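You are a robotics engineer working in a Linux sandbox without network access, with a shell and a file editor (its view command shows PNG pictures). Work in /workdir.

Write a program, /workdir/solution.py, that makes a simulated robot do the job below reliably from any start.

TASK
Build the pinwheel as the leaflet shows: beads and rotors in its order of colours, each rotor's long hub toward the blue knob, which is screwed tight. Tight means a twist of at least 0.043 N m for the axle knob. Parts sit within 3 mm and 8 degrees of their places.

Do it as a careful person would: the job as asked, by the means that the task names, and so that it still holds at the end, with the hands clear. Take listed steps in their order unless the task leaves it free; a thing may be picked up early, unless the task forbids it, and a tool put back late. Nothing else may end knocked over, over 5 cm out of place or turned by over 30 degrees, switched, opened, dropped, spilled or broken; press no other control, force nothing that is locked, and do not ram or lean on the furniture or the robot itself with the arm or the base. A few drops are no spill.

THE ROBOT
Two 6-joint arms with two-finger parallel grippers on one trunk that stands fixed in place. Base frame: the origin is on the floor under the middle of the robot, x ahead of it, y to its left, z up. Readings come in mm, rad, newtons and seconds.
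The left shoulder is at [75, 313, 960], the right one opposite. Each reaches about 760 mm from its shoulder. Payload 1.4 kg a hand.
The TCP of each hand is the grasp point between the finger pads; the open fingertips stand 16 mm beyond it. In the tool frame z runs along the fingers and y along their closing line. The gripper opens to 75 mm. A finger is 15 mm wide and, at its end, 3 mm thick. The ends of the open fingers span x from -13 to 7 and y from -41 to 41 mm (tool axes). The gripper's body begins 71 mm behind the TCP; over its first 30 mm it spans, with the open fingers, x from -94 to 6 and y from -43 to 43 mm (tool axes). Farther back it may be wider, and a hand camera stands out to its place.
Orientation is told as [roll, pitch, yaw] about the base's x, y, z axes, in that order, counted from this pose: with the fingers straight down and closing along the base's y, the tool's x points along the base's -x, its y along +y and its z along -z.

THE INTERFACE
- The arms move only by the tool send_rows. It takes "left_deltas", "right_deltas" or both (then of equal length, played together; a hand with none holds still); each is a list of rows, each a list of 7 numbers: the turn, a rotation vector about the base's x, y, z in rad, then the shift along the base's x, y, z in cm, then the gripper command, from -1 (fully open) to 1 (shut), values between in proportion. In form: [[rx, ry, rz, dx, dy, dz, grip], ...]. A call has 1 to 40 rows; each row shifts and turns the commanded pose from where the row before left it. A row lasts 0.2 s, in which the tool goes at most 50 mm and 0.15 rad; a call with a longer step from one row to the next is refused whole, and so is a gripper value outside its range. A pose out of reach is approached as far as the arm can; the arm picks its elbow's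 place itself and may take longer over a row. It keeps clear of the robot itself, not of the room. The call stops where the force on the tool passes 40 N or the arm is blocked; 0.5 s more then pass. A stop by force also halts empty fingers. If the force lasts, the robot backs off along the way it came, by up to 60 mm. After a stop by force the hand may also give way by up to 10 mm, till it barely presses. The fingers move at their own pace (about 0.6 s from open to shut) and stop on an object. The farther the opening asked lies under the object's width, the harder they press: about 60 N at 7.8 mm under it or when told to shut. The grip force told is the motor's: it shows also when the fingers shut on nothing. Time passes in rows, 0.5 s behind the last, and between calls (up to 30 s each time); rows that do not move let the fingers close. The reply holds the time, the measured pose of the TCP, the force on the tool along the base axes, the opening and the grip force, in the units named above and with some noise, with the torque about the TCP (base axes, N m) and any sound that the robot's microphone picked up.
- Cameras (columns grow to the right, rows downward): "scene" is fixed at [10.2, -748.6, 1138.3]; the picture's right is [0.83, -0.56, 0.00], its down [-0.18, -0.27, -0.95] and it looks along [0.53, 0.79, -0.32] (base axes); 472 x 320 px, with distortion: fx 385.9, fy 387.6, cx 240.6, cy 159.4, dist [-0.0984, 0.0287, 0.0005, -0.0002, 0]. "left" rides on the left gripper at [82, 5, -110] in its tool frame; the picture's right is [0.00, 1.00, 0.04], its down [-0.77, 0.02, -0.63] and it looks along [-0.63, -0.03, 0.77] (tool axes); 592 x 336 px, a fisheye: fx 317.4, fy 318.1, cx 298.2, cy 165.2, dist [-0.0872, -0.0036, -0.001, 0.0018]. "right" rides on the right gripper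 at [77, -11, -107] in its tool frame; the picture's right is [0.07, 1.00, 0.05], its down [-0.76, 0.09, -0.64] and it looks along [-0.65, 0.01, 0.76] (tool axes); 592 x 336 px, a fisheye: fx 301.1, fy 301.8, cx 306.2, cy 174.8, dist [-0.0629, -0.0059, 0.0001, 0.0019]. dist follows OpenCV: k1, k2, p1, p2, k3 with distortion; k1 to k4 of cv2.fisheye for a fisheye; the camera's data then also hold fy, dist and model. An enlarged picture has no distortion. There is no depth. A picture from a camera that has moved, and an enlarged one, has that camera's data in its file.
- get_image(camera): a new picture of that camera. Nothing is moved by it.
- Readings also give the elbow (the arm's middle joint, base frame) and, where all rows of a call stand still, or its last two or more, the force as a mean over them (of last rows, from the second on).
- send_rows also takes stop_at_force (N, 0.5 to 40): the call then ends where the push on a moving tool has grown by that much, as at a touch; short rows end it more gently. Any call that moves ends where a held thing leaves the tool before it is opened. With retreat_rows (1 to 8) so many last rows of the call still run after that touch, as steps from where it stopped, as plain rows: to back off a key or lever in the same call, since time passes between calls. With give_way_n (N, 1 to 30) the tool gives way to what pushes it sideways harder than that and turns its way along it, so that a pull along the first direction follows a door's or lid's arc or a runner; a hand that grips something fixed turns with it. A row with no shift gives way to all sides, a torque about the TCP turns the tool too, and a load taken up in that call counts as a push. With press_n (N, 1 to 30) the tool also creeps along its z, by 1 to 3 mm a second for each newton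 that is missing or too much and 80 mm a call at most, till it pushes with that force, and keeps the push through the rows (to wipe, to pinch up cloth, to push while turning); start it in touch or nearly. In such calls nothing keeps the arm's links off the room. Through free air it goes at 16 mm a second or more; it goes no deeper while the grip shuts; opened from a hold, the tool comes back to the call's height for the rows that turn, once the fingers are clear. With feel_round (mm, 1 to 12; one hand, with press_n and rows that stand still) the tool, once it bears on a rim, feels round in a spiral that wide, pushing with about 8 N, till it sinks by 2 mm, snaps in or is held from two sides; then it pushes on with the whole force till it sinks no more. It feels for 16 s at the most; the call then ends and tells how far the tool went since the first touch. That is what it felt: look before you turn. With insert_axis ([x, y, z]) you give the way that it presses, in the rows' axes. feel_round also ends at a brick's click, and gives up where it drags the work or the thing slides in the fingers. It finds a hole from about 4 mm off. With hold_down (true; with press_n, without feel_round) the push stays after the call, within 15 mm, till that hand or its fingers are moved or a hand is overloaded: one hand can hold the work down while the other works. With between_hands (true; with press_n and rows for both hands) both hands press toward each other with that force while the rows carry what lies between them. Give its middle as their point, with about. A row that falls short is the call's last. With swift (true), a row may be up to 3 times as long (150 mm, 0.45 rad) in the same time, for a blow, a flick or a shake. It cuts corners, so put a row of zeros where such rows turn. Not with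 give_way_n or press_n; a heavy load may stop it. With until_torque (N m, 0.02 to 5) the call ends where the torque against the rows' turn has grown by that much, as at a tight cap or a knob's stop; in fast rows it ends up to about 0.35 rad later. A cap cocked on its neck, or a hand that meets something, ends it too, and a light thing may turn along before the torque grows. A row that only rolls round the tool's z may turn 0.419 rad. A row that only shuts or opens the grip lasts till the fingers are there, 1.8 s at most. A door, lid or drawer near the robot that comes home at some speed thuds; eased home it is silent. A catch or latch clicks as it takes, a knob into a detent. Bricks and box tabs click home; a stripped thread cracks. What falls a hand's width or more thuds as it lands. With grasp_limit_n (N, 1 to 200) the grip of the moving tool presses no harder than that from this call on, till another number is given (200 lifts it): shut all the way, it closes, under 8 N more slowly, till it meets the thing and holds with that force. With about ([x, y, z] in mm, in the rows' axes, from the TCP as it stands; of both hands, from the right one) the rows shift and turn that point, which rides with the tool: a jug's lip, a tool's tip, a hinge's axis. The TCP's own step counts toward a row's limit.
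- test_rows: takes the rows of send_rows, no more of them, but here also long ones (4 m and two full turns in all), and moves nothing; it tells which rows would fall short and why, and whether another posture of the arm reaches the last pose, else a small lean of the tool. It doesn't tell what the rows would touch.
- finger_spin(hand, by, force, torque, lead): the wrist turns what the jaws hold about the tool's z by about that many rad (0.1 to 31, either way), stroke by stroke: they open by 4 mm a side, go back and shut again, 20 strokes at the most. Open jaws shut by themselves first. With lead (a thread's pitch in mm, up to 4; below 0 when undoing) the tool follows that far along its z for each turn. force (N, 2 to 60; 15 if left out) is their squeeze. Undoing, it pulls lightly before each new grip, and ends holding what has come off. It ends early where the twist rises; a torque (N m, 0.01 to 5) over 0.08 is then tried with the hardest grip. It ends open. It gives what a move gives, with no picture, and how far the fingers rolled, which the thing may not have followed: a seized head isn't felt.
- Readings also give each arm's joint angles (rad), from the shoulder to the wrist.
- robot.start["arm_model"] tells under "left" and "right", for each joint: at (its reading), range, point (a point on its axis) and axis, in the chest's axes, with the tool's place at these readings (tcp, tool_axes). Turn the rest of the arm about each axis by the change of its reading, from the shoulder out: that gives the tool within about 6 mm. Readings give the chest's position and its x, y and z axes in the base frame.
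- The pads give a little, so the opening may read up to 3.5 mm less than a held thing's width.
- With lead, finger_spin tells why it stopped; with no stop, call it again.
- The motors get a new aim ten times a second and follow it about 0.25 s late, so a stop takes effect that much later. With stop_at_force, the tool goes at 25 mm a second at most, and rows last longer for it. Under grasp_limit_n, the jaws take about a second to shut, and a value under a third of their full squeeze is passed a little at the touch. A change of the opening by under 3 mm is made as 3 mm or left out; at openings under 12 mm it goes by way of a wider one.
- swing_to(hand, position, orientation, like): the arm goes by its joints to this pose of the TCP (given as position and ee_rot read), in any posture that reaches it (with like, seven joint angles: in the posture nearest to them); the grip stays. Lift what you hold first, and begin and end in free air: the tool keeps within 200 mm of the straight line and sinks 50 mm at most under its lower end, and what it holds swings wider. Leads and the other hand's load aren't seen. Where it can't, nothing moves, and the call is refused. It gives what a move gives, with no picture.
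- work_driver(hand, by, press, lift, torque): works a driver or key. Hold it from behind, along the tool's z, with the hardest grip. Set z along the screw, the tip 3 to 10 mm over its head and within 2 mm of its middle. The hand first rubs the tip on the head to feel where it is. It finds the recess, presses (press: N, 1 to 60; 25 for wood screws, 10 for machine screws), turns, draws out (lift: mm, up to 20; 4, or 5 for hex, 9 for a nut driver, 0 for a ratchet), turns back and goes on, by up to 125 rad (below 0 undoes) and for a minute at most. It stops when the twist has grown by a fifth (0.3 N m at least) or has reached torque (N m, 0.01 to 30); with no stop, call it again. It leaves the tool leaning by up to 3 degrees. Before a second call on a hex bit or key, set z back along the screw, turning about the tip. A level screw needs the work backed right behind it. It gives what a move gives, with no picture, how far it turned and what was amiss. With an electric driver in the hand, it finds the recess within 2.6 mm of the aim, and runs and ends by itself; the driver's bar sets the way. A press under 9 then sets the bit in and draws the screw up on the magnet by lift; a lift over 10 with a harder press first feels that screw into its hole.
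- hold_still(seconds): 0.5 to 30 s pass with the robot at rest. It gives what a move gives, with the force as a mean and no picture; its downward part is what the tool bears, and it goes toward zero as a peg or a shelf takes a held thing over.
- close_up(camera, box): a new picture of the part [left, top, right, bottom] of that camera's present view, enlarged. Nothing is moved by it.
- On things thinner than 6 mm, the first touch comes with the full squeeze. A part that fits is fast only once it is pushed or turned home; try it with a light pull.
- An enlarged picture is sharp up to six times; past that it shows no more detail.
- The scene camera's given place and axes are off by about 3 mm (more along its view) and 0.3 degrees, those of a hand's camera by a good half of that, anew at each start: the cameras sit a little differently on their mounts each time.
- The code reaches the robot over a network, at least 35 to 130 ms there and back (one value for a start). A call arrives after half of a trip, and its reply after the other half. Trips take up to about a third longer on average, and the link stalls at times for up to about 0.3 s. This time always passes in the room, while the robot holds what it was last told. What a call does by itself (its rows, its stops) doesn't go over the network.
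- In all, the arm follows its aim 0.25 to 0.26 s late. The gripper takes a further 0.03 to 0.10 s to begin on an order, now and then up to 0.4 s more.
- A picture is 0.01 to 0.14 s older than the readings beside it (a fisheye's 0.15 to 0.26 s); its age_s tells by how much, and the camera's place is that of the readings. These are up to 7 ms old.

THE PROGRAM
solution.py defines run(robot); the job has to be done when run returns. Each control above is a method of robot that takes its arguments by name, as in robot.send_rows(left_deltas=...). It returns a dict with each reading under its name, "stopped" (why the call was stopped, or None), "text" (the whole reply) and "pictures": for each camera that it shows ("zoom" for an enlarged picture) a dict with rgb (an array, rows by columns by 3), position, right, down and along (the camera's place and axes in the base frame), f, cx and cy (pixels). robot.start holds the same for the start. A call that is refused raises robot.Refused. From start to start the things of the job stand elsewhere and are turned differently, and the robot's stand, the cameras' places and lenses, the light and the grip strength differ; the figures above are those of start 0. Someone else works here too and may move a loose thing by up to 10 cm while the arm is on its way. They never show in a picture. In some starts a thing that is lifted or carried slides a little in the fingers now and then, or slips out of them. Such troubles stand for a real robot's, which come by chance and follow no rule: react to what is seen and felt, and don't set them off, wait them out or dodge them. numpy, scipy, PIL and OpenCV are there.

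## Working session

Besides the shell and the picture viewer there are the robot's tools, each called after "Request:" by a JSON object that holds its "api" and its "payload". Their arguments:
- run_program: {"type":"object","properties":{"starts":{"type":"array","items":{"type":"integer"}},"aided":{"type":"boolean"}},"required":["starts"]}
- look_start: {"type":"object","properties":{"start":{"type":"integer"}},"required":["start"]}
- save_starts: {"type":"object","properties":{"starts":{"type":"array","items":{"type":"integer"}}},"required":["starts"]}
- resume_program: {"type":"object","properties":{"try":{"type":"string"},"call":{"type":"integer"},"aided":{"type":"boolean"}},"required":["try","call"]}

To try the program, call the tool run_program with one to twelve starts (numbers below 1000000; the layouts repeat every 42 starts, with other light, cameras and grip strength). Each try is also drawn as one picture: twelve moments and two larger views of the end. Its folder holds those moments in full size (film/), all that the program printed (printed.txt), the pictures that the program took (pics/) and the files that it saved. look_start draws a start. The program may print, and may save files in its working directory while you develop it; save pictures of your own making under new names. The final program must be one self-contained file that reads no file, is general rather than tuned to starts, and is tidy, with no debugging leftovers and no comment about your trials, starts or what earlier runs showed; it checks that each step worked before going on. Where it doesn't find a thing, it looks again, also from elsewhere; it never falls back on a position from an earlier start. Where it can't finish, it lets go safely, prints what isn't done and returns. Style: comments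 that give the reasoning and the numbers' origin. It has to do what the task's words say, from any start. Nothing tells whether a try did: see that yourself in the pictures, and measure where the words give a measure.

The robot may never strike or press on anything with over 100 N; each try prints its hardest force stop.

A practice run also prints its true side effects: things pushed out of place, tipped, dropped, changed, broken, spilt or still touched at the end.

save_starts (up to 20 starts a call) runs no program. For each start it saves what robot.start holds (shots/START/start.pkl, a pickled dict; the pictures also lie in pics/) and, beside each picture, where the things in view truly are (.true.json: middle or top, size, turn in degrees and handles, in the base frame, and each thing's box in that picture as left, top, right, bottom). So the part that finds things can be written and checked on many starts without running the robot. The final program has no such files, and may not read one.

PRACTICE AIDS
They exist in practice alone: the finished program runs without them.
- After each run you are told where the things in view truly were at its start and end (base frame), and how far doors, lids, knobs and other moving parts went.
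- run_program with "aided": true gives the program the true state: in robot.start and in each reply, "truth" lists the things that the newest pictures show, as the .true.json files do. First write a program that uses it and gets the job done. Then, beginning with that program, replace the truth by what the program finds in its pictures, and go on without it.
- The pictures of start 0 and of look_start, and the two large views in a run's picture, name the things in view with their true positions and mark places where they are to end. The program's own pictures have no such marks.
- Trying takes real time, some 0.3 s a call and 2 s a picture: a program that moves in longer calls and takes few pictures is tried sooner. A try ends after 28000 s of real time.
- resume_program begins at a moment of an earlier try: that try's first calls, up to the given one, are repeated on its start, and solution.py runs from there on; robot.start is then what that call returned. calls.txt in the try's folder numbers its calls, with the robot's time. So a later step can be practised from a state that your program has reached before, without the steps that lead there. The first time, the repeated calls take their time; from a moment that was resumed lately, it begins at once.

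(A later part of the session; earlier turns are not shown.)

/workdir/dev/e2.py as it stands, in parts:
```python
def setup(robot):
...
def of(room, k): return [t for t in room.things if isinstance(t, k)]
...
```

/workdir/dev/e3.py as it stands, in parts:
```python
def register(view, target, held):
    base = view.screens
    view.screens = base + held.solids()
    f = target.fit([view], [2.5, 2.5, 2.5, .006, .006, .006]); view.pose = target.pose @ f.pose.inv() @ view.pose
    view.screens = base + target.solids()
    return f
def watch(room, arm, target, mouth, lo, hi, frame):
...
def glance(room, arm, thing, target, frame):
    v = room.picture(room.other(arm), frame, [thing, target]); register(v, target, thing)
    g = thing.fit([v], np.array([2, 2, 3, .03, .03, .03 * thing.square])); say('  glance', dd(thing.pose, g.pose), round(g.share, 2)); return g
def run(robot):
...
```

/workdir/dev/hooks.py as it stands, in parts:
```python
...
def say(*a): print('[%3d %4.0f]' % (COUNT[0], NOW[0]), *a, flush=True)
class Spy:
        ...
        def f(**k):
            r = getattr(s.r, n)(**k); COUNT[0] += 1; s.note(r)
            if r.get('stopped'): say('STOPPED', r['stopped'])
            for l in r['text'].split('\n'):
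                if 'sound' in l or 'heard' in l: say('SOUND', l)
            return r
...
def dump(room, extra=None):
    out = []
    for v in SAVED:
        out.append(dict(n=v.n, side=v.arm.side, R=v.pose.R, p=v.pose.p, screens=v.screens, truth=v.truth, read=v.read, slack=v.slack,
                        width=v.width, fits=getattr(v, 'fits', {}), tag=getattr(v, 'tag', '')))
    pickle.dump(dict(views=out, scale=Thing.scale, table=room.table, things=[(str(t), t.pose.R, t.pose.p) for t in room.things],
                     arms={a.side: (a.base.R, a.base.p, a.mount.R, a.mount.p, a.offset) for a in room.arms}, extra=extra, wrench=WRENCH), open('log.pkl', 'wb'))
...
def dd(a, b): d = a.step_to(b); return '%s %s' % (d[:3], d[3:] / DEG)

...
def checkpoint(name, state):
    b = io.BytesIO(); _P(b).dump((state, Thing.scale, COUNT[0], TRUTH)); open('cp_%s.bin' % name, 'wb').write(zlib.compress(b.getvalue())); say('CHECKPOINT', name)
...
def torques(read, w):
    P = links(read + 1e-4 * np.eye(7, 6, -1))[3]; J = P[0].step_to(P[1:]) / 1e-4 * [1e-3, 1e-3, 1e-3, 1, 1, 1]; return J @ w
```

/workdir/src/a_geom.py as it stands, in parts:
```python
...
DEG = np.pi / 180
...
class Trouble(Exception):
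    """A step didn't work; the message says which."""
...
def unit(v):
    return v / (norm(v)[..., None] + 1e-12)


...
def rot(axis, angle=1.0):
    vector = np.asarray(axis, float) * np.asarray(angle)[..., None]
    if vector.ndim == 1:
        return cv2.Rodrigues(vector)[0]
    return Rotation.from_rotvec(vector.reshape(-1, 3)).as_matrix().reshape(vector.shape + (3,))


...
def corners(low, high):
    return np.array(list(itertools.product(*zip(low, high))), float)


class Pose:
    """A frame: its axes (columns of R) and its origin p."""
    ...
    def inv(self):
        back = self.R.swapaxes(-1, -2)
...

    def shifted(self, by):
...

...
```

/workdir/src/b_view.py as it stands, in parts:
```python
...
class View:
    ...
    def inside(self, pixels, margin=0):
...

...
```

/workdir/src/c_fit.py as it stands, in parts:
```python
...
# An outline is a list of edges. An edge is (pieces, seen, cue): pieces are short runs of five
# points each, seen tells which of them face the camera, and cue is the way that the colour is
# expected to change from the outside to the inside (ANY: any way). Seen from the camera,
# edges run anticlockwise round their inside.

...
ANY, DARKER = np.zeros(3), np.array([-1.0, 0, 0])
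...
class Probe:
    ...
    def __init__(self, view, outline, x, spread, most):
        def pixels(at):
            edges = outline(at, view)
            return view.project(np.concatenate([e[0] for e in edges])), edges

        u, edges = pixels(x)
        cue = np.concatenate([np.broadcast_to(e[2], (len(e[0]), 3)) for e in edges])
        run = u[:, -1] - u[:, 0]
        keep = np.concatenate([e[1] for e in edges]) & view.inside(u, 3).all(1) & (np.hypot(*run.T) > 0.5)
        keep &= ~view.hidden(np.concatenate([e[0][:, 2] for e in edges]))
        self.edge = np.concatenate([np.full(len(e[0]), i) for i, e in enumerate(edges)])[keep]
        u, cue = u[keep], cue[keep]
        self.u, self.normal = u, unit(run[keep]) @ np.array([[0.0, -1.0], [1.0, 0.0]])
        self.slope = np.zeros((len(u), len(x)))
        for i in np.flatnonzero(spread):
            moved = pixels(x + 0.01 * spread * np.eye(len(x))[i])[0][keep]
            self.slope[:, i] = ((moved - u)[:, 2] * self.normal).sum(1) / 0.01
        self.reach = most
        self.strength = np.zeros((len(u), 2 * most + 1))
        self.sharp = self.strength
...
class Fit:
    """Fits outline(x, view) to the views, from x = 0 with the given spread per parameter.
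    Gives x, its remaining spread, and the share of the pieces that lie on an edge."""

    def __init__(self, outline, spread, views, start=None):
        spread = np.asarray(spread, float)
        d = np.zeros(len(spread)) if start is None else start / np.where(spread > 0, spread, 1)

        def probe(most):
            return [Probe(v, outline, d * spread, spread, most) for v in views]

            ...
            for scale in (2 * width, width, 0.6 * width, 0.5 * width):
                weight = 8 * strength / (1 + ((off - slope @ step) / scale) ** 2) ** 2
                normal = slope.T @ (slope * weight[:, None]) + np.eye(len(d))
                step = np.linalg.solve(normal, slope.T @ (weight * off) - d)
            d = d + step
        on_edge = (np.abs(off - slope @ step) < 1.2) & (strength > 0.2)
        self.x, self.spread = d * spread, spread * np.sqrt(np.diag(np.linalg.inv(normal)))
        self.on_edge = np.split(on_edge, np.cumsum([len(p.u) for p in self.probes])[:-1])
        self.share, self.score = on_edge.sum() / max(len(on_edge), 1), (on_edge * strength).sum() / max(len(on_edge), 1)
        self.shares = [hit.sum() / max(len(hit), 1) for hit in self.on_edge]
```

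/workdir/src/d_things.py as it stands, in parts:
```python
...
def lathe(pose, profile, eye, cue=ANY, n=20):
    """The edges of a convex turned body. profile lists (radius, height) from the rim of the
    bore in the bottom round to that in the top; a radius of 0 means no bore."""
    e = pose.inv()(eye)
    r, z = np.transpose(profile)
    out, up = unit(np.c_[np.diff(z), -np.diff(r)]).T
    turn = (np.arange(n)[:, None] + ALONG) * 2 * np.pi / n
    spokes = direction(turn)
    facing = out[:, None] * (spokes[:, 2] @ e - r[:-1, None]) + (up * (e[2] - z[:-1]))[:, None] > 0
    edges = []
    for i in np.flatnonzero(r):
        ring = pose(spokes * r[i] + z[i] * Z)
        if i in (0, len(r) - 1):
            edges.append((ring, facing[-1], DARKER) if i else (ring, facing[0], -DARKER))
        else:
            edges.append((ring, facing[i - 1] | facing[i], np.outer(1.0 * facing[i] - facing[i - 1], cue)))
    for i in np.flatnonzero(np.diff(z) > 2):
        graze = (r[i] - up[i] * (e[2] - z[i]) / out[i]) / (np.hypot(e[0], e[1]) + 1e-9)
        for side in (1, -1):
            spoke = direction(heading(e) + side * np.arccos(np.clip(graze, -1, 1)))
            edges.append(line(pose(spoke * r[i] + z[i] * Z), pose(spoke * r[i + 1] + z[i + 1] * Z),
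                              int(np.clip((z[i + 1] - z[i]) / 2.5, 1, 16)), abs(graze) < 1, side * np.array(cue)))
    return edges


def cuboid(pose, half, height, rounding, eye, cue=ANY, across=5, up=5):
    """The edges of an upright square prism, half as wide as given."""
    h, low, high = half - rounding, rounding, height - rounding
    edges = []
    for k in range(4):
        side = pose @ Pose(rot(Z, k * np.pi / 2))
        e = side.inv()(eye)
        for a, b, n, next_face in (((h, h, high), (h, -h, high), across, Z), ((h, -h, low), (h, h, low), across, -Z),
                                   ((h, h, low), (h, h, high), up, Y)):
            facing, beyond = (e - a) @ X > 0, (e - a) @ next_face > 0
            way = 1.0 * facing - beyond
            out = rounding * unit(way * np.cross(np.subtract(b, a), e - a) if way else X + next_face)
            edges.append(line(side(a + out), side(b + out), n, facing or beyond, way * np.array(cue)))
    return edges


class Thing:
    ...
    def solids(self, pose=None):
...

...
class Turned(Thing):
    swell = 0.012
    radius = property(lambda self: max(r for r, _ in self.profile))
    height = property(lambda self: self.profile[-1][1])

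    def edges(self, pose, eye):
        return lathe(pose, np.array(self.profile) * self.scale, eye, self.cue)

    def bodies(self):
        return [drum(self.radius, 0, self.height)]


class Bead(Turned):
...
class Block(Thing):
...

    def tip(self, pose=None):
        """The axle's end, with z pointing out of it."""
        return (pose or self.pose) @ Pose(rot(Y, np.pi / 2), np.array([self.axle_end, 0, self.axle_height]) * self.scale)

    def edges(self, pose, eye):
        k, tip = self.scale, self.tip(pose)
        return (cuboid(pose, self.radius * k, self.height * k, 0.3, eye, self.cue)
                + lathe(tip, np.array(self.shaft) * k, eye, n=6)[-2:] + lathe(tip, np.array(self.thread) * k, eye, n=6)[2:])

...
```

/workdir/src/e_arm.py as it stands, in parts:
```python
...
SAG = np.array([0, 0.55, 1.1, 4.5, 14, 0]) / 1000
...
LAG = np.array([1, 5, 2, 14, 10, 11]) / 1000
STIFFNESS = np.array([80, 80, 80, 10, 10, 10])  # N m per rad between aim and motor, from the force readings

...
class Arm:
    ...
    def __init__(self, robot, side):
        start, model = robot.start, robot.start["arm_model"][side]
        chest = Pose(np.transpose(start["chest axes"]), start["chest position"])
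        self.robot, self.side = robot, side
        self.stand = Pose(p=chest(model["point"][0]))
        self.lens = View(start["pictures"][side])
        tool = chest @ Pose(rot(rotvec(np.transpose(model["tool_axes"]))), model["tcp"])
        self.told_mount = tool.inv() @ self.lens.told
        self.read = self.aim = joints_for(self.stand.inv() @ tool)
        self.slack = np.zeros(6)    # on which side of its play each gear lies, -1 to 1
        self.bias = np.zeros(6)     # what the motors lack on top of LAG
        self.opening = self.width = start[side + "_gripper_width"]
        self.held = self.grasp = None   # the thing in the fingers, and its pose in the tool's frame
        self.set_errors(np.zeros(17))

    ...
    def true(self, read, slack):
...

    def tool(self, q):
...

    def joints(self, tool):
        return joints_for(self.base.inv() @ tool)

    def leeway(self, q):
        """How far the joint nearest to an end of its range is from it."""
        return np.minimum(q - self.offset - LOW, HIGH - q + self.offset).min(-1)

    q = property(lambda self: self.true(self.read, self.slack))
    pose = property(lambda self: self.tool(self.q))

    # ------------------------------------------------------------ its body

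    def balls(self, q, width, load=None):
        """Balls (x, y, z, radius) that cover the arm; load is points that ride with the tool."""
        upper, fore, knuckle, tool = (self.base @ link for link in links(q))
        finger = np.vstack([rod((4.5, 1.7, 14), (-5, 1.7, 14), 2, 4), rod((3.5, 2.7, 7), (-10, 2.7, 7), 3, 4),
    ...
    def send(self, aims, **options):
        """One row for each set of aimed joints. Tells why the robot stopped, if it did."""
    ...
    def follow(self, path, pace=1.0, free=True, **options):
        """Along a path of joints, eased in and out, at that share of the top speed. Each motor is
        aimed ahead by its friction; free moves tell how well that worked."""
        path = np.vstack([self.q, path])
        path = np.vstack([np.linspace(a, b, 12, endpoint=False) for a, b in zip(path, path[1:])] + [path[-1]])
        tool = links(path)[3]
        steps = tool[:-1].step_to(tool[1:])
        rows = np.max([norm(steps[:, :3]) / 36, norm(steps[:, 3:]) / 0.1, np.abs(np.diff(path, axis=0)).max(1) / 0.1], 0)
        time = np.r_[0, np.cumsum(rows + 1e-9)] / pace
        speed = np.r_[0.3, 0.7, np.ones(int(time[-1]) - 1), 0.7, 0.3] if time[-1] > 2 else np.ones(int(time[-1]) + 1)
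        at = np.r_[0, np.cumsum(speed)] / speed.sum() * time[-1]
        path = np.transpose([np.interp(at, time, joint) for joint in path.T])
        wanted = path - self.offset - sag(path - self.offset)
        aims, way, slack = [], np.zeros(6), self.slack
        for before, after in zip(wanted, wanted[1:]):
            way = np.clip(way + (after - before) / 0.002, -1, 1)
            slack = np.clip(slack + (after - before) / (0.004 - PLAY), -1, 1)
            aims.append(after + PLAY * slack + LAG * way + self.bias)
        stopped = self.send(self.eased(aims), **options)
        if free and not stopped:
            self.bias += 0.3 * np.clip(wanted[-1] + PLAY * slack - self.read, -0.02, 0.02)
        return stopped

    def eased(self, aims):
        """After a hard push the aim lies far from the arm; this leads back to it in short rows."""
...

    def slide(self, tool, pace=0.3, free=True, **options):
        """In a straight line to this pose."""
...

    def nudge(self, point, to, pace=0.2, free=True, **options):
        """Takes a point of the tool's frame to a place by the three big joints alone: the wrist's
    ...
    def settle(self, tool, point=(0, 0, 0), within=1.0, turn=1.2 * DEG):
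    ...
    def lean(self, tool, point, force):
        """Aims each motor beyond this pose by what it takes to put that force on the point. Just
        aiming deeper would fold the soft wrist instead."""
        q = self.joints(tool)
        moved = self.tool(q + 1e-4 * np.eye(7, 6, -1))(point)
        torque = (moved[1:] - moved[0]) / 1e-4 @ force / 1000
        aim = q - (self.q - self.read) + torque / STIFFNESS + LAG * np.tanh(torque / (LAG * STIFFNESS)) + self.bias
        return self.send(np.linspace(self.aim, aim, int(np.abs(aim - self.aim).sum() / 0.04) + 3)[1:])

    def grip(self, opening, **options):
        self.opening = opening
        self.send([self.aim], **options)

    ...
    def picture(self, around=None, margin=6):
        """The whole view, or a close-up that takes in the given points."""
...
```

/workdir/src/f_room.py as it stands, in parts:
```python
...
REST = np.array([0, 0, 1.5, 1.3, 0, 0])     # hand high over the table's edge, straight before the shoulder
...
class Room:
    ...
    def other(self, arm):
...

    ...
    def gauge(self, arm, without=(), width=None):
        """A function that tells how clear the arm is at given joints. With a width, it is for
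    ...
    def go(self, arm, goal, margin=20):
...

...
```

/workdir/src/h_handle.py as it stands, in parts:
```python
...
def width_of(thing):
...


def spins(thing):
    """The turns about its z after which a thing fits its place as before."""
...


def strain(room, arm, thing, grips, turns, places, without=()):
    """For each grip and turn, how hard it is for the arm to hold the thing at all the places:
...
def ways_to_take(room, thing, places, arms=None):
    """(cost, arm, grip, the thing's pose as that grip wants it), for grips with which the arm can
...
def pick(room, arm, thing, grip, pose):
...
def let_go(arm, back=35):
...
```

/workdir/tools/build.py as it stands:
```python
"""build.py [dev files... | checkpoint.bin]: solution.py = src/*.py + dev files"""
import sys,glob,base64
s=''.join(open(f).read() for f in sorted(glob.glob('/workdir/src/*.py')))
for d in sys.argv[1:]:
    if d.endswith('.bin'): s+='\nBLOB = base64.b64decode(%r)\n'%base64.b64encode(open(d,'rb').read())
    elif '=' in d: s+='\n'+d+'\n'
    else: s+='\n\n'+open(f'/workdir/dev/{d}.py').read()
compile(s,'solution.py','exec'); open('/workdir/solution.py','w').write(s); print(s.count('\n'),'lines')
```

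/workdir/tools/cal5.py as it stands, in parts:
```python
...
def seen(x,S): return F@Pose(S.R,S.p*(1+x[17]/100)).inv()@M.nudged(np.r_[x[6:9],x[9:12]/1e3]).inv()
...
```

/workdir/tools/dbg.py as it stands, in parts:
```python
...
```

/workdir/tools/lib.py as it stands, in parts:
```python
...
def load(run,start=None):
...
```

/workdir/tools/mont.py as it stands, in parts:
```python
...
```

```bash
cd /workdir && cat > /tmp/t3.py <<'E'
exec(open('/workdir/tools/lib.py').read())
os.chdir('/tmp')
exec(open('/workdir/dev/hooks.py').read())
L=pickle.load(open('/workdir/runs/016_start1/log.pkl','rb'))
np.set_printoptions(precision=2)
for n,s,st,aim,read,w in L['wrench']: print(n,int(st),((aim-read)*1000).round().astype(int),-torques(read,w))
E
python3 /tmp/t3.py
```

```text
81 0 [-1 -3  4  2  1  4] [-0.18 -0.96  0.48 -0.04 -0.02  0.01]
83 0 [ 1 -4  4 49 -4  4] [-0.22 -0.53  0.3   0.1  -0.06 -0.  ]
85 0 [ 2  3  6 70 -4  5] [-0.54 -0.05  0.95  0.47 -0.15 -0.07]
87 0 [ 1  5  6 96 -7  5] [-0.3   2.88  2.88  1.65 -0.12 -0.01]
89 0 [ 0  5  5 98 -4  4] [-0.33  2.75  2.89  1.66 -0.09  0.  ]
90 0 [ 0  5  5 98 -4  4] [-0.27  2.89  2.94  1.72 -0.09 -0.02]
91 0 [ -1  10   4 126  -5   4] [ 0.06  3.23  3.13  1.82 -0.02  0.01]
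93 0 [  0  12   3 155  -5   1] [-0.17  4.53  3.27  2.01 -0.04 -0.03]
95 0 [  2  15   7 171  -7   2] [-0.45  5.25  4.16  2.56 -0.13 -0.07]
97 0 [  1  14   8 169  -4   1] [-0.02  4.52  4.25  2.56  0.02 -0.04]
98 0 [  2  13   7 170  -5   1] [-0.12  4.    3.97  2.42  0.03 -0.05]
99 0 [ -2  16   5 173  -1   0] [0.06 4.28 4.29 2.54 0.03 0.  ]
101 0 [  1  20   9 199   0  -4] [ 0.2   6.78  4.88  3.    0.09 -0.08]
103 0 [  1  27   8 241  -1  -2] [-0.15  8.44  4.69  3.55 -0.08  0.03]
105 0 [  3  30   6 280  -4  -4] [-0.26  9.85  4.07  3.97 -0.07 -0.12]
107 0 [ -2  21   7 207  -2  -8] [ 0.19  8.05  2.63  3.09  0.06 -0.05]
109 0 [ -2  20   7 210  -2  -8] [ 0.03  7.78  2.76  3.11 -0.06 -0.07]
110 0 [ -3  18   6 214   1  -9] [0.3  7.48 2.53 2.98 0.07 0.01]
111 0 [  3   5   4 121   3  -6] [ 0.24  1.31  1.25  0.98  0.21 -0.03]
113 0 [  3   6   5 115   3  -6] [-0.34  1.79  1.43  1.13 -0.02 -0.08]
114 0 [  4   6   5 116   0  -6] [-0.6   2.22  1.73  1.32 -0.14 -0.11]
115 0 [ 1 -5 -4 25  6 -6] [-0.13 -2.18 -1.13 -0.7  -0.01 -0.05]
```

```bash
cd /workdir && python3 - <<'E'
s=open('src/e_arm.py').read()
s=s.replace("STIFFNESS = np.array([80, 80, 80, 10, 10, 10])  #","STIFFNESS = np.array([400, 350, 500, 10.5, 10.5, 10.5])     #")
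s=s.replace("""        self.opening = self.width""","""        self.load = np.zeros(6)     # the joints' torques in a push, N m
        self.opening = self.width""")
s=s.replace("q = property(lambda self: self.true(self.read, self.slack))","q = property(lambda self: self.true(self.read, self.slack) - SAG * self.load)")
s=s.replace("""        stopped = self.send(self.eased(aims), **options)
""","""        self.load = np.zeros(6)
        stopped = self.send(self.eased(aims), **options)
""")
a=s.index("        q = self.joints(tool)\n        moved = self.tool(q + 1e-4 * np.eye(7"); b=s.index("    def grip(")
s=s[:a]+'''        q = self.joints(tool)
        moved = self.tool(q + 1e-4 * np.eye(7, 6, -1))(point)
        self.load = (moved[1:] - moved[0]) / 1e-4 @ force / 1000
        bend = self.load / STIFFNESS
        aim = q - (self.q - self.read) + bend + LAG * np.tanh(bend / LAG) + self.bias
        return self.send(np.linspace(self.aim, aim, int(np.abs(aim - self.aim).sum() / 0.04) + 3)[1:])

'''+s[b:]
open('src/e_arm.py','w').write(s)
s=open('src/d_things.py').read()
s=s.replace('''    def tip(self, pose=None):
        """The axle's end, with z pointing out of it."""''','''    def mouth(self, pose=None):''').replace("self.tip(pose)","self.mouth(pose)")
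s=s.replace('''    def edges(self, pose, eye):
        return cuboid(pose, self.radius * self.scale''','''    def mouth(self):
        return self.pose.shifted(self.pose.z * self.height * self.scale)

    def edges(self, pose, eye):
        return cuboid(pose, self.radius * self.scale''')
s=s.replace('''    def edges(self, pose, eye):
        w, h, a =''','''    def mouth(self):
        return self.pose

    def edges(self, pose, eye):
        w, h, a =''')
open('src/d_things.py','w').write(s)
E
cat > dev/e5.py <<'E'
def tr(*names): return [(t['name'][-5:], t['centre'], t['yaw'], t['tilt']) for t in TRUTH['now'] if any(n in t['name'] for n in names) and t['centre'][2] > 0]
def offer(room, arm, host, places, lo, hi, frame):
    thing, mouth = arm.held, host.mouth()
    cost = strain(room, arm, thing, arm.grasp.inv()[None], spins(thing), places)[0]; goal = Pose(places[0].R, mouth.p) @ spins(thing)[cost.argmin()]
    T = lambda h: goal.shifted(h * goal.z) @ arm.grasp.inv()
    room.go(arm, arm.joints(T(25))); arm.slide(T(8)); arm.settle(T(8), arm.grasp.p); say('over', (arm.q / DEG).round(), dd(goal, thing.pose))
    for _ in range(3):
        watch(room, arm, host, mouth, lo, hi, frame)
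        arm.settle(T(2.5), arm.grasp.p, 0.6); say('at', dd(goal, thing.pose))
        arm.nudge(arm.grasp.p, goal.p - 4.5 * goal.z, free=False); say('in', dd(goal, thing.pose))
        g = glance(room, arm, thing, host, frame)
        if (goal.inv() @ g.pose).p[2] < -1.2: return goal, T
        arm.nudge(arm.grasp.p, goal.p + 8 * goal.z, free=False)
    raise Trouble('no entry')
def press(arm, goal, T, depth, most=14):
    F, was, stalls = 2, 0, 0
    while F <= most:
        at = max((goal.inv() @ arm.held.pose).p[2] - 1, -depth)
        if arm.lean(T(at), arm.grasp.p, -F * goal.z): break
        now = (goal.inv() @ arm.held.pose).p[2]; say('press', F, dd(goal, arm.held.pose), arm.force)
        if now > was - 1.5:
            F += 1; stalls += now < 2 - depth
        if stalls > 1: break
        was = now
    arm.lean(T(max(now, -depth)), arm.grasp.p, 0 * Z); say('relaxed', dd(goal, arm.held.pose), arm.force)
def take(room, thing, places):
    ways = ways_to_take(room, thing, places)
    c, arm, grip, pose = ways[0]; say(thing, round(c, 1), arm.side, grip.p, grip.z)
    room.go(room.other(arm), REST)
    pick(room, arm, thing, grip, pose); say('width', arm.width, round(width_of(thing), 1))
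    return arm
def run(robot):
    room = None
    try:
        robot, room, foot = setup(robot); stick = of(room, Stick)[0]; block = of(room, Block)[0]
        mouth = foot.pose; places = [mouth.shifted(25 * Z), mouth.shifted(-22 * Z)]
        arm = take(room, stick, places)
        goal, T = offer(room, arm, foot, places, .25, .8, mouth(corners((-45, -45, 0), (45, 45, 50))))
        press(arm, goal, T, 24 * Thing.scale); let_go(arm); stick.pose = goal.shifted(-23.7 * Thing.scale * Z)
        room.picture(room.other(arm)); say(tr('foot', 'square'))
        mouth = stick.mouth(); frame = mouth(corners((-25, -25, -45), (25, 25, 45)))
        for k, bead in enumerate(of(room, Bead)):
            places = [mouth.shifted(25 * Z), mouth.shifted(-60 * Z)]
            arm = take(room, bead, places)
            goal, T = offer(room, arm, stick, places, -.1, .6, frame)
            room.go(room.other(arm), REST)
            end = foot.pose.shifted(k * Bead.height * Thing.scale * Z)
            hs = np.arange(-10, end.p[2] - goal.p[2] + 2, -3); q = arm.joints(T(0).shifted(np.outer(hs, Z)))
            ok = np.cumprod((room.gauge(arm, [bead], width_of(bead) + 11)(q) > 1) & (arm.leeway(q) > .03)).sum()
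            arm.slide(T(hs[ok - 1]), .25, False); say('lowered', hs[ok - 1], hs[-1], dd(goal, bead.pose))
            arm.grip(arm.width + 11); arm.held = None; bead.pose = end; arm.slide(T(20), .5, False)
            room.picture(arm); say(tr('foot', 'bead'))
        checkpoint('beads', room)
        best = max(range(4), key=lambda k: (mouth @ Pose(rot(Z, k * np.pi / 2))).x @ unit(room.right.stand.p - mouth.p))
        m = mouth @ Pose(rot(Z, best * np.pi / 2)); places = [m.shifted(25 * Z), m.shifted(-15 * Z)]
        arm = take(room, block, places)
        goal, T = offer(room, arm, stick, places, -.1, .6, frame)
        press(arm, goal, T, 22 * Thing.scale); let_go(arm); room.picture(room.other(arm)); say(tr('foot', 'square', 'block'))
        checkpoint('block', room)
    except Exception: traceback.print_exc()
    if room: dump(room)
E
python3 tools/build.py hooks aid e2 e3 e5 runs/013_start1/cp_cal.bin
```

```text
1506 lines
```

Request:
{"api": "resume_program", "payload": {"try": "013_start1", "call": 60, "aided": true}}

```text
start 1: the program ran to its end; ended at 143 s after 0 calls; force stops 0; side effects: none; picture: runs/017_start1/film.png
truly, at the start (base frame, mm): pinwheel foot middle [411.0, -30.0, 757.0], turned -44.0 degrees; square stick middle [382.0, 133.0, 757.0], turned 93.0 degrees; axle block middle [382.0, 176.0, 762.0], turned -76.0 degrees; pinwheel rotor middle [527.0, -226.0, 760.0], turned 8.0 degrees; large bead middle [407.0, 261.0, 761.0], turned -143.0 degrees; pinwheel rotor middle [446.0, -392.0, 760.0], turned -55.0 degrees; large bead middle [283.0, 374.0, 756.0], turned 47.0 degrees; pinwheel rotor middle [361.0, -264.0, 760.0], turned -94.0 degrees; large bead middle [277.0, 292.0, 761.0], turned 120.0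 degrees; axle spacer middle [209.0, 195.0, 746.0], turned 92.0 degrees; axle spacer middle [350.0, 224.0, 751.0], turned 178.0 degrees; axle knob middle [514.0, -351.0, 754.0], turned -178.0 degrees; stick parts tray middle [369.0, 200.0, 752.0], turned -76.0 degrees; rotor tray middle [486.0, -308.0, 749.0], turned -79.0 degrees; pinwheel leaflet middle [713.0, 53.0, 874.0], turned -73.0 degrees
truly, at the end (base frame, mm): pinwheel foot middle [411.0, -30.0, 757.0], turned -44.0 degrees; square stick middle [382.0, 133.0, 757.0], turned 93.0 degrees; axle block middle [382.0, 176.0, 762.0], turned -76.0 degrees; pinwheel rotor middle [527.0, -226.0, 760.0], turned 8.0 degrees; large bead middle [407.0, 261.0, 761.0], turned -143.0 degrees; pinwheel rotor middle [446.0, -392.0, 760.0], turned -55.0 degrees; large bead middle [283.0, 374.0, 756.0], turned 47.0 degrees; pinwheel rotor middle [361.0, -264.0, 760.0], turned -94.0 degrees; large bead middle [277.0, 292.0, 761.0], turned 120.0 degrees; axle spacer middle [209.0, 195.0, 746.0], turned 92.0 degrees; axle spacer middle [350.0, 224.0, 751.0], turned 178.0 degrees; axle knob middle [514.0, -351.0, 754.0], turned -178.0 degrees; stick parts tray middle [369.0, 200.0, 752.0], turned -76.0 degrees; rotor tray middle [486.0, -308.0, 749.0], turned -79.0 degrees
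Traceback (most recent call last):
  File "solution.py", line 1480, in run
    arm = take(room, stick, places)
  File "solution.py", line 1470, in take
    ways = ways_to_take(room, thing, places)
  File "solution.py", line 1150, in ways_to_take
    there = strain(room, arm, thing, grips, spins(thing), places).min(1)
            ~~~~~~^^^^^^^^^^^^^^^^^^^^^^^^^^^^^^^^^^^^^^^^^^^^^^^
  File "solution.py", line 1118, in strain
    clearance = room.gauge(arm, (thing, *without), width_of(thing) + 2 * MARGIN)
  File "solution.py", line 865, in gauge
    theirs, their_radii = other.balls(other.q, other.width)
                                      ^^^^^^^
  File "solution.py", line 686, in <lambda>
    q = property(lambda self: self.true(self.read, self.slack) - SAG * self.load)
                                                                       ^^^^^^^^^
AttributeError: 'Arm' object has no attribute 'load'
```

```bash
cd /workdir && head -c -2400 runs/017_start1/printed.txt
```

```text
(no output)
```

```bash
cd /workdir && python3 tools/build.py hooks aid e2 e3 e5 runs/013_start1/cp_cal.bin 'Arm.load=np.zeros(6)'
```

```text
1508 lines
```

Request:
{"api": "resume_program", "payload": {"try": "013_start1", "call": 60, "aided": true}}

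```text
start 1: the program ran to its end; ended at 276 s after 83 calls; force stops 0; side effects: pinwheel bead orange is still touched; picture: runs/018_start1/film.png
truly, at the start (base frame, mm): pinwheel foot middle [411.0, -30.0, 757.0], turned -44.0 degrees; square stick middle [382.0, 133.0, 757.0], turned 93.0 degrees; axle block middle [382.0, 176.0, 762.0], turned -76.0 degrees; pinwheel rotor middle [527.0, -226.0, 760.0], turned 8.0 degrees; large bead middle [407.0, 261.0, 761.0], turned -143.0 degrees; pinwheel rotor middle [446.0, -392.0, 760.0], turned -55.0 degrees; large bead middle [283.0, 374.0, 756.0], turned 47.0 degrees; pinwheel rotor middle [361.0, -264.0, 760.0], turned -94.0 degrees; large bead middle [277.0, 292.0, 761.0], turned 120.0 degrees; axle spacer middle [209.0, 195.0, 746.0], turned 92.0 degrees; axle spacer middle [350.0, 224.0, 751.0], turned 178.0 degrees; axle knob middle [514.0, -351.0, 754.0], turned -178.0 degrees; stick parts tray middle [369.0, 200.0, 752.0], turned -76.0 degrees; rotor tray middle [486.0, -308.0, 749.0], turned -79.0 degrees; pinwheel leaflet middle [713.0, 53.0, 874.0], turned -73.0 degrees
truly, at the end (base frame, mm): pinwheel foot middle [411.0, -30.0, 757.0], turned -44.0 degrees; square stick middle [411.0, -30.0, 842.0], turned 46.0 degrees; axle block middle [382.0, 176.0, 762.0], turned -76.0 degrees; pinwheel rotor middle [527.0, -226.0, 760.0], turned 8.0 degrees; large bead middle [412.0, -31.0, 947.0], turned -113.0 degrees; pinwheel rotor middle [446.0, -392.0, 760.0], turned -55.0 degrees; large bead middle [283.0, 374.0, 756.0], turned 47.0 degrees; pinwheel rotor middle [361.0, -264.0, 760.0], turned -94.0 degrees; large bead middle [277.0, 292.0, 761.0], turned 120.0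 degrees; axle spacer middle [209.0, 195.0, 746.0], turned 92.0 degrees; axle spacer middle [350.0, 224.0, 751.0], turned 178.0 degrees; axle knob middle [514.0, -351.0, 754.0], turned -178.0 degrees; stick parts tray middle [369.0, 200.0, 752.0], turned -76.0 degrees; pinwheel leaflet middle [713.0, 53.0, 874.0], turned -73.0 degrees; rotor tray middle [486.0, -308.0, 749.0], turned -79.0 degrees
-0.1  2.7]
[ 83  184] press 2 [-0.6 -0.9 -9.2] [-0.2  0.1 -0.1] [0.2 1.4 2.4]
[ 84  184] press 3 [ -1.1  -1.1 -11.2] [-0.1  0.1 -0.2] [ 1.9 -0.2  5.3]
[ 85  185] press 3 [ -1.   -0.9 -13.2] [-0.2  0.1 -0.3] [ 1.1 -1.7  3.1]
[ 86  186] press 3 [ -0.9  -0.8 -15. ] [-0.1  0.1 -0.2] [ 2.  -0.8  4.2]
[ 87  187] press 3 [ -1.1  -0.8 -17.2] [-0.1  0.1 -0.2] [ 1.4 -2.3  3.1]
[ 88  188] press 3 [ -1.2  -0.7 -19.6] [-0.1  0.2 -0.2] [ 2.2 -1.7  3.7]
[ 89  189] press 3 [ -1.3  -0.4 -21.1] [-0.   0.2 -0.1] [ 2.2 -1.4  2.3]
[ 90  190] press 4 [ -1.7  -0.7 -23.7] [-0.   0.3 -0.2] [ 4.2 -2.3  4. ]
[ 91  191] press 4 [ -1.5  -0.7 -24.4] [-0.2  0.  -0.3] [-1.8  3.3  9.5]
[ 92  192] press 5 [ -1.4  -1.1 -25.1] [-0.1  0.1 -0.3] [ 0.2 -1.2  5.9]
[ 93  194] relaxed [ -0.6  -0.2 -24.5] [ 0.1 -0.1 -0.3] [-0.6 -0.2 -3.3]
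[ 96  197] [(' foot', [411.0, -30.0, 757.0], -44.0, 0), ('stick', [411.0, -30.0, 842.0], 47.0, 0)]
[ 96  197] wooden bead 1.5 left [-5.4  0.  23.9] [ 0.5  0.  -0.9]
[106  216] width 30.4 33.5
[112  226] over [-45.  27.  76.  50.  -0.  -1.] [-0.5  0.2  7.8] [0.  0.2 0.1]
[114  230]   view 71 [-51. -86.  10.] 221 tgt [ 0.5  0.3 -0.8] [-0.1 -0.1  0.4] 0.73 46
[116  237]   view 71 [ 63. -77.  -5.] 203 tgt [1.5 0.3 0.5] [ 0.1 -0.3 -0.2] 1.0 23
[116  237]   held [-0.8  0.5 -0.3] [-0.5  0.4  0. ] [76. 83.] 124
[118  240] at [ 0.2 -0.1  2.8] [-0.2  1.   0.1]
[119  240] in [ 0.4 -0.7 -5.7] [0.5 1.6 0.1]
[120  240]   glance [-0.8  1.2  6.1] [-0.  -0.6 -0. ] 0.64
[123  245]   view 53 [  4. -99.  14.] 203 tgt [-0.6  0.8 -1.3] [-0.1 -0.1  0. ] 0.76 47
[125  252]   view 53 [-95. -31.  -8.] 210 tgt [ 0.8 -1.1 -1.2] [-0.  0. -0.] 0.74 42
[125  252]   held [-0.6  0.5  0.4] [ 0.1 -0.2  0. ] [76. 77.] 115
[131  258] at [-0.2 -0.4  2.8] [-0.1  0.6  0.1]
[132  259] in [-0.2  0.  -5.4] [0.6 1.4 0.1]
[133  259]   glance [-0.1 -0.2  5.2] [ 0.2 -0.6 -0. ] 0.75
[136  263]   view 64 [-89. -45.  -7.] 227 tgt [ 0.2 -0.2 -1. ] [-0.1  0.   0. ] 0.74 35
[138  268]   view 64 [-16. -98.  14.] 224 tgt [-0.2  0.3 -0.6] [-0.1 -0.1  0.3] 0.86 49
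[138  268]   held [-0.1 -0.  -0.3] [ 0.4 -0.3  0. ] [76. 69.] 117
[140  270] at [ 0.2 -0.1  2.6] [0.3 0.4 0.1]
[141  271] in [ 0.1 -0.4 -4.4] [0.8 1.  0.1]
[142  271]   glance [ 0.3 -0.8  0.2] [-0.1  0.1  0. ] 0.64
Traceback (most recent call last):
  File "solution.py", line 1490, in run
    end = foot.pose.shifted(k * Bead.height * Thing.scale * Z)
                            ~~^~~~~~~~~~~~~
TypeError: unsupported operand type(s) for *: 'int' and 'property'
```

```bash
cd /workdir && head -c -2400 runs/018_start1/printed.txt
```

```text
[ 60  143] wooden stick 1.8 left [ 11.8   0.  120.5] [-0.9 -0.  -0.3]
[ 68  154] width 10.9 11.7
[ 71  165] over [-46.  14. 139. -42.   1.  -2.] [-0.2  0.5  7.4] [ 0.2  0.  -0.1]
[ 73  170]   view 160 [-35. -90.  28.] 200 tgt [0.9 0.1 0.5] [-0.1 -0.   0. ] 0.84 51
[ 75  176]   view 160 [-72. -17.  67.] 238 tgt [-0.   0.3  0.3] [0.1 0.1 0. ] 0.98 54
[ 75  176]   held [-1.4  1.   0.3] [ 0.2  0.6 -1.8] [90. 98.] 106
[ 78  179] at [-0.1 -0.1  2.5] [-0.2  0.  -0.2]
[ 79  180] in [ 0.2  0.2 -4.5] [ 0.1  0.4 -0.1]
[ 80  180]   glance [ 0.3 -0.1  1.3] [-0.2  0.9 -0.6] 0.93
[ 81  182] press 2 [-0.4 -0.3 -6.2] [-0.1  0.2 -0.1] [ 1.  -1.7  3.8]
[ 82  183] press 2 [-0.9 -0.6 -7.9] [-0.3  0.2 -0.2] [ 2.2 -0.1  2.7]
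[ 83  184] press 2 [-0.6 -0.9 -9.2] [-0.2  0.1 -0.1] [0.2 1.4 2.4]
[ 84  184] press 3 [ -
```

```bash
cd /workdir && python3 tools/mont.py v/a.png 4 0.6 runs/018_start1/f0{114,116,120,133}_Bead.jpg runs/018_start1/f0{114,116,120,133}_Stick.jpg
```

```text
(no output)
```

View /workdir/v/a.png

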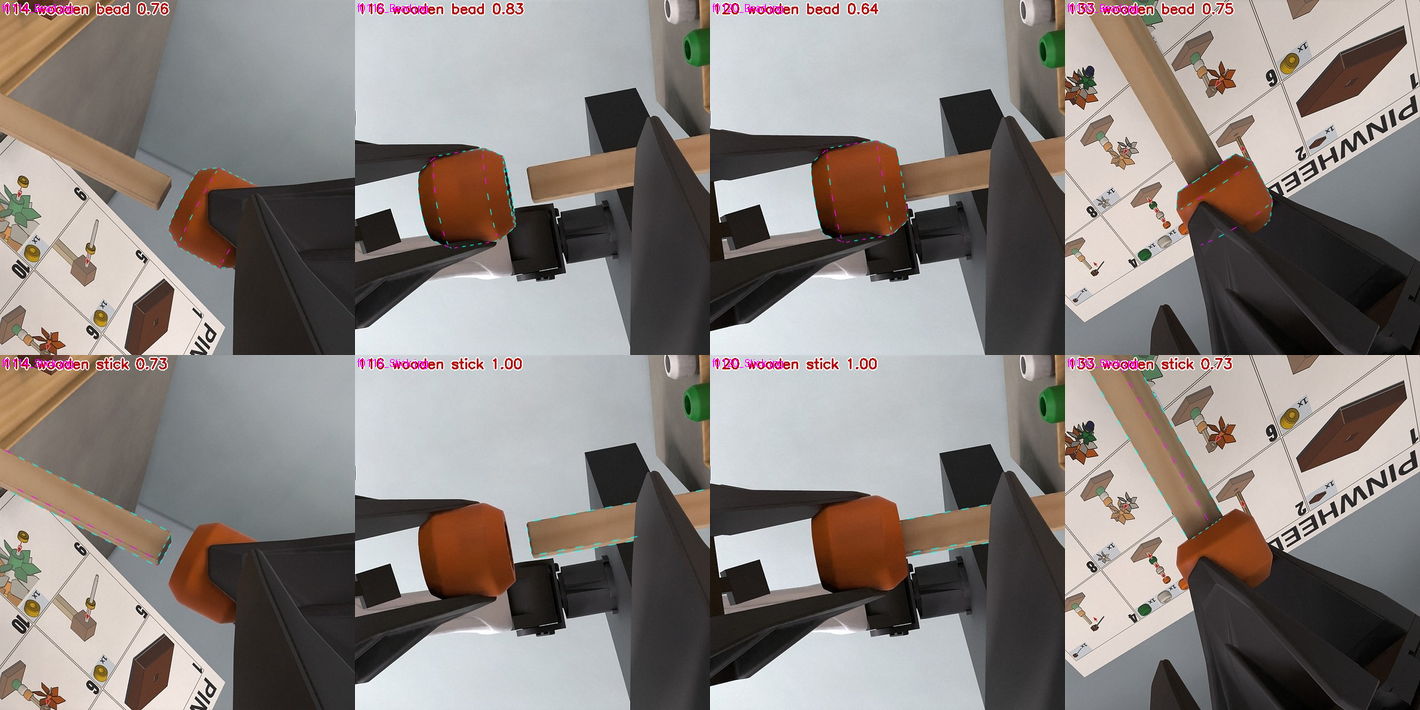

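```bash
cd /workdir && python3 - <<'E'
s=open('src/c_fit.py').read()
s=s.replace('''# points each, seen tells which of them face the camera, and cue is the way that the colour is
# expected to change from the outside to the inside (ANY: any way). Seen from the camera,
# edges run anticlockwise round their inside.''','''# points each, seen tells how many of each piece's two faces look at the camera (2: a crease,
# which may be too faint to find), and cue is the way that the colour is expected to change from
# the outside to the inside (ANY: any way). Edges run anticlockwise round their inside.''')
s=s.replace('''        keep = np.concatenate([e[1] for e in edges]) & view''','''        seen = np.concatenate([e[1] for e in edges])
        keep = (seen > 0) & view''')
s=s.replace('''        self.edge = np.concatenate([np.full(len(e[0]), i) for i, e in enumerate(edges)])[keep]
        u, cue = u[keep], cue[keep]''','''        u, cue, self.plain = u[keep], cue[keep], seen[keep] == 1''')
a=s.index("        self.share, self.score = on_edge.sum()")
s=s[:a]+'''        self.shares = [hit[p.plain].sum() / max(p.plain.sum(), 6) for hit, p in zip(self.on_edge, self.probes)]
        self.share, self.score = min(self.shares), (on_edge * strength).sum() / max(len(on_edge), 1)
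'''
s=s.replace("and the share of the pieces that lie on an edge.","and the share of the plain pieces that lie on an edge.")
open('src/c_fit.py','w').write(s)
s=open('src/d_things.py').read()
s=s.replace("facing[i - 1] | facing[i], np.outer","1 * facing[i] + facing[i - 1], np.outer")
s=s.replace("n, facing or beyond, way","n, 1 * facing + beyond, way")
a=s.index("    radius = property(lambda self: max"); b=s.index("    def edges",a)
s=s[:a]+'''
    def __init_subclass__(cls):
        cls.radius, cls.height = np.max(cls.profile, 0)

'''+s[b:]
open('src/d_things.py','w').write(s)
s=open('dev/e3.py').read()
s=s.replace("view.pose = target.pose @ f.pose.inv() @ view.pose","view.arm.fix = target.pose @ f.pose.inv(); view.pose = view.arm.fix @ view.pose")
s=s.replace("[thing, target]); register(v, target, thing)\n","[thing, target]); v.pose = v.arm.fix @ v.pose; v.screens += target.solids()\n")
open('dev/e3.py','w').write(s)
E
python3 tools/build.py hooks aid e2 e3 e5 runs/013_start1/cp_cal.bin 'Arm.load=np.zeros(6)'
```

```text
1509 lines
```

Request:
{"api": "resume_program", "payload": {"try": "013_start1", "call": 60, "aided": true}}

```text
start 1: the program ran to its end; ended at 443 s after 174 calls; force stops 0; side effects: the hand isn't clear of pinwheel head; picture: runs/019_start1/film.png
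truly, at the start (base frame, mm): pinwheel foot middle [411.0, -30.0, 757.0], turned -44.0 degrees; square stick middle [382.0, 133.0, 757.0], turned 93.0 degrees; axle block middle [382.0, 176.0, 762.0], turned -76.0 degrees; pinwheel rotor middle [527.0, -226.0, 760.0], turned 8.0 degrees; large bead middle [407.0, 261.0, 761.0], turned -143.0 degrees; pinwheel rotor middle [446.0, -392.0, 760.0], turned -55.0 degrees; large bead middle [283.0, 374.0, 756.0], turned 47.0 degrees; pinwheel rotor middle [361.0, -264.0, 760.0], turned -94.0 degrees; large bead middle [277.0, 292.0, 761.0], turned 120.0 degrees; axle spacer middle [209.0, 195.0, 746.0], turned 92.0 degrees; axle spacer middle [350.0, 224.0, 751.0], turned 178.0 degrees; axle knob middle [514.0, -351.0, 754.0], turned -178.0 degrees; stick parts tray middle [369.0, 200.0, 752.0], turned -76.0 degrees; rotor tray middle [486.0, -308.0, 749.0], turned -79.0 degrees; pinwheel leaflet middle [713.0, 53.0, 874.0], turned -73.0 degrees
truly, at the end (base frame, mm): pinwheel foot middle [411.0, -30.0, 757.0], turned -44.0 degrees; square stick middle [411.0, -31.0, 842.0], turned 46.0 degrees; axle block middle [374.0, -70.0, 932.0], turned -44.0 degrees; pinwheel rotor middle [527.0, -226.0, 760.0], turned 8.0 degrees; large bead middle [412.0, -30.0, 788.0], turned -114.0 degrees; pinwheel rotor middle [446.0, -392.0, 760.0], turned -55.0 degrees; large bead middle [412.0, -31.0, 818.0], turned -103.0 degrees; pinwheel rotor middle [361.0, -264.0, 760.0], turned -94.0 degrees; large bead middle [412.0, -31.0, 847.0], turned 158.0 degrees; axle spacer middle [209.0, 195.0, 746.0], turned 92.0 degrees; axle spacer middle [350.0, 224.0, 751.0], turned 178.0 degrees; axle knob middle [514.0, -351.0, 754.0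], turned -178.0 degrees; stick parts tray middle [369.0, 200.0, 752.0], turned -76.0 degrees; rotor tray middle [486.0, -308.0, 749.0], turned -79.0 degrees; pinwheel leaflet middle [713.0, 53.0, 874.0], turned -73.0 degrees
1  0.  -0.3] 0.94 53
[177  358]   view 65 [ -8. -99.  12.] 222 tgt [-0.2  0.3 -1.3] [ 0.  -0.1  0.5] 1.0 50
[177  358]   held [-2.2  1.2  0.4] [-0.2 -0.2  0. ] [100.  96.] 73
[183  363] at [ 2.1 -2.1  5.5] [-0.3 -0.2  0.2]
[184  364] in [-1.2  1.2 -5.4] [0.8 0.9 0.3]
[185  364]   glance [ 0.3 -0.6  0.6] [-0.2  0.8  0. ] 0.88
[187  374] lowered -91.0 -100.0 [  0.4  -0.1 -91.3] [-0.  -0.   0.1]
[190  378] [(' foot', [411.0, -30.0, 757.0], -44.0, 0), (' bead', [412.0, -30.0, 788.0], -114.0, 0), (' bead', [412.0, -31.0, 818.0], -103.0, 0), (' bead', [412.0, -31.0, 847.0], 157.0, 0)]
[190  378] CHECKPOINT beads
[190  378] brown block 2.3 right [ 9.  -0.  22.4] [-0.7  0.  -0.7]
[202  398] width 25.0 25.7
[204  405] over [ 34.   7. 109.  18.  10.  -8.] [0.7 0.4 8.3] [-0.1  0.   0.2]
[206  409]   view 185 [ 6. 90. 44.] 193 tgt [ 0.9 -0.4 -0.7] [0.  0.6 0.2] 0.89 56
[208  417]   view 185 [-93.  36.   7.] 209 tgt [ 0.2  0.1 -1.1] [-0.4  0.   0.5] 1.0 40
[208  417]   held [-0.5 -1.   1.3] [ 1.  -1.3  0.1] [68. 67.] 104
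[213  422] at [-0.  -0.1  2.3] [-0.1  0.2 -0.2]
[214  423] in [-0.5 -0.2 -4.2] [-0.6  0.9 -0.2]
[215  423]   glance [ 0.2 -0.7 -1.4] [-0.3  0.1 -0.1] 0.64
[216  424] press 2 [-1.3 -0.9 -7.8] [-0.4  0.6 -0.2] [1.1 1.8 1.9]
[217  425] press 2 [-1.1 -1.2 -8.3] [-0.4  0.6 -0.2] [-0.2  0.1  4. ]
[218  426] press 3 [ -0.2  -0.9 -10.5] [-0.2  0.2 -0.3] [3.  2.1 4.2]
[219  427] press 3 [ -0.2  -0.9 -11.6] [-0.2  0.2 -0.3] [2.5 1.  4.9]
[220  428] press 4 [  0.3  -0.9 -12.4] [-0.1  0.1 -0.3] [-0.6  0.5  6.9]
[221  429] press 5 [  0.9  -0.6 -12.7] [-0.1  0.1 -0.3] [-1.7 -0.4  5.7]
[222  430] press 6 [  1.1  -1.  -14.2] [-0.1  0.1 -0.3] [1.2 1.9 7. ]
[223  431] press 7 [  1.1  -0.7 -15.4] [-0.1  0.1 -0.2] [0.3 0.8 8.6]
[224  432] press 8 [  0.7  -0.9 -16.7] [-0.1  0.  -0.2] [0.2 0.5 9.7]
[225  433] press 9 [  1.   -0.6 -17.5] [-0.1  0.1 -0.2] [-1.9 -1.2 11.7]
[226  434] press 10 [  1.5  -0.2 -17.5] [-0.  -0.1 -0.2] [ 0.   0.1 12. ]
[227  435] press 11 [  1.8   0.1 -17.7] [ 0.  -0.1 -0.2] [-1.4 -0.4 12.8]
[228  436] press 12 [  2.    0.5 -17.6] [-0.  -0.1 -0.1] [ 0.  -0.9 14.6]
[229  437] press 13 [  1.5   0.  -17.7] [-0.  -0.1 -0.1] [ 0.7  1.2 16. ]
[230  438] press 14 [  2.6   0.7 -17.3] [-0.  -0.1 -0.1] [-0.5 -0.2 16.3]
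[231  440] relaxed [  1.4   0.3 -17.6] [ 0.1 -0.  -0.1] [-2.2 -1.1 -1.3]
[234  443] [(' foot', [411.0, -30.0, 757.0], -44.0, 0), ('stick', [411.0, -31.0, 842.0], 46.0, 1), ('block', [374.0, -70.0, 932.0], -44.0, 92)]
[234  443] CHECKPOINT block
```

```bash
cd /workdir && head -c -2400 runs/019_start1/printed.txt | grep -v press
```

```text
[ 60  143] wooden stick 1.8 left [ 11.8   0.  120.5] [-0.9 -0.  -0.3]
[ 68  154] width 10.9 11.7
[ 71  165] over [-46.  14. 139. -42.   1.  -2.] [-0.4  0.2  7.2] [0.3 0.3 0.2]
[ 73  169]   view 159 [-35. -90.  28.] 200 tgt [0.8 0.3 0.1] [-0.1 -0.1  0.1] 0.82 51
[ 75  175]   view 159 [-72. -17.  67.] 238 tgt [0.1 0.3 0.3] [ 0.   0.1 -0. ] 0.98 54
[ 75  175]   held [-1.3  0.6  1. ] [-0.   0.7 -1.5] [ 86. 100.] 106
[ 78  179] at [ 0.2 -0.2  2.5] [-0.1  0.  -0.2]
[ 79  180] in [ 0.7 -0.2 -3.3] [ 0.3  0.3 -0.2]
[ 80  180]   glance [-0.3  0.6  0.3] [ 0.2  0.8 -0.8] 0.92
[ 94  196] relaxed [ -1.6   1.1 -25.1] [ 0.6 -0.  -0.6] [-2.6  4.5  6. ]
[ 97  199] [(' foot', [411.0, -30.0, 757.0], -44.0, 0), ('stick', [411.0, -31.0, 842.0], 46.0, 0)]
[ 97  199] wooden bead 1.5 left [-5.4  0.  23.9] [ 0.5  0.  -0.9]
[106  218] width 30.4 33.5
[114  230] over [-45.  27.  76.  50.  -0.  -1.] [ 0.4 -0.1  8.8] [-0.1 -0.   0.1]
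[116  233]   view 85 [-34. -90.  26.] 205 tgt [0.5 0.1 0.2] [-0.1  0.1 -0.1] 0.92 42
[118  239]   view 85 [-99. -15.   2.] 211 tgt [ 0.2 -0.4 -1. ] [0.  0.  0.5] 0.91 53
[118  239]   held [-0.5  1.4 -0. ] [ 0.4 -0.   0. ] [ 96. 100.] 80
[124  244] at [ 1.4 -1.5  3.5] [-0.3 -0.1 -0.1]
[125  245] in [-1.1  0.8 -5.3] [ 0.6  0.9 -0.1]
[126  245]   glance [-1.  -0.1 -0.1] [-0.2  0.   0. ] 0.96
[128  254] lowered -88.0 -160.0 [ -0.4   0.3 -88.5] [ 0.2 -0.   0.3]
[131  258] [(' foot', [411.0, -30.0, 757.0], -44.0, 0), (' bead', [411.0, -31.0, 788.0], -112.0, 0), (' bead', [283.0, 374.0, 756.0], 47.0, 0), (' bead', [277.0, 292.0, 761.0], 120.0, 0)]
[131  258] wooden bead 1.3 left [-5.4  0.  23.9] [ 0.5  0.  -0.9]
[139  276] width 32.4 33.5
[144  289] over [-45.  28.  75.  50.  -1.  -1.] [ 0.  -0.4  8. ] [ 0.2 -0.1 -0.2]
[146  293]   view 71 [-74. -66.   9.] 205 tgt [-1.3 -0.1 -0.7] [-0.1  0.2 -0.5] 1.0 47
[148  301]   view 71 [ 53. -84.   7.] 229 tgt [ 0.6  0.2 -0.4] [ 0.2 -0.1 -0.3] 1.0 44
[148  301]   held [-1.4  0.5  0.7] [-0.8 -0.4 -0. ] [89. 92.] 95
[154  306] at [ 0.2 -0.2  2.8] [-0.2  0.  -0.1]
[155  307] in [ 0.2 -0.2 -4.6] [ 0.3  0.6 -0.1]
[156  307]   glance [ 2.  -1.   0.6] [-0.2 -0.5 -0. ] 0.75
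[158  318] lowered -88.0 -130.0 [ -0.4  -0.2 -86.6] [0.  0.  0.3]
[161  322] [(' foot', [411.0, -30.0, 757.0], -44.0, 0), (' bead', [412.0, -30.0, 788.0], -114.0, 0), (' bead', [411.0, -31.0, 818.0], -103.0, 0), (' bead', [277.0, 292.0, 761.0], 120.0, 0)]
[161  322] wooden bead 1.8 left [-5.4  0.  23.9] [ 0.5  0.  -0.9]
[169  338] width 30.4 33.5
[173  348] over [-45.  27.  76.  50.  -1.  -1.] [ 0.4 -0.5  8.6] [-0.2 -0.1  0.2]
[175  351]   view 65 [-94. -33.   3.] 215 tgt [-0.7  0.1 -0.3] [ 0.1  0.  -0.3] 0.94 53
[177  358]   view 65 [ -8. -99.  12.] 222 tgt [-0.2  0.3 -1.3] [ 0.  -0.1  0.5]
```

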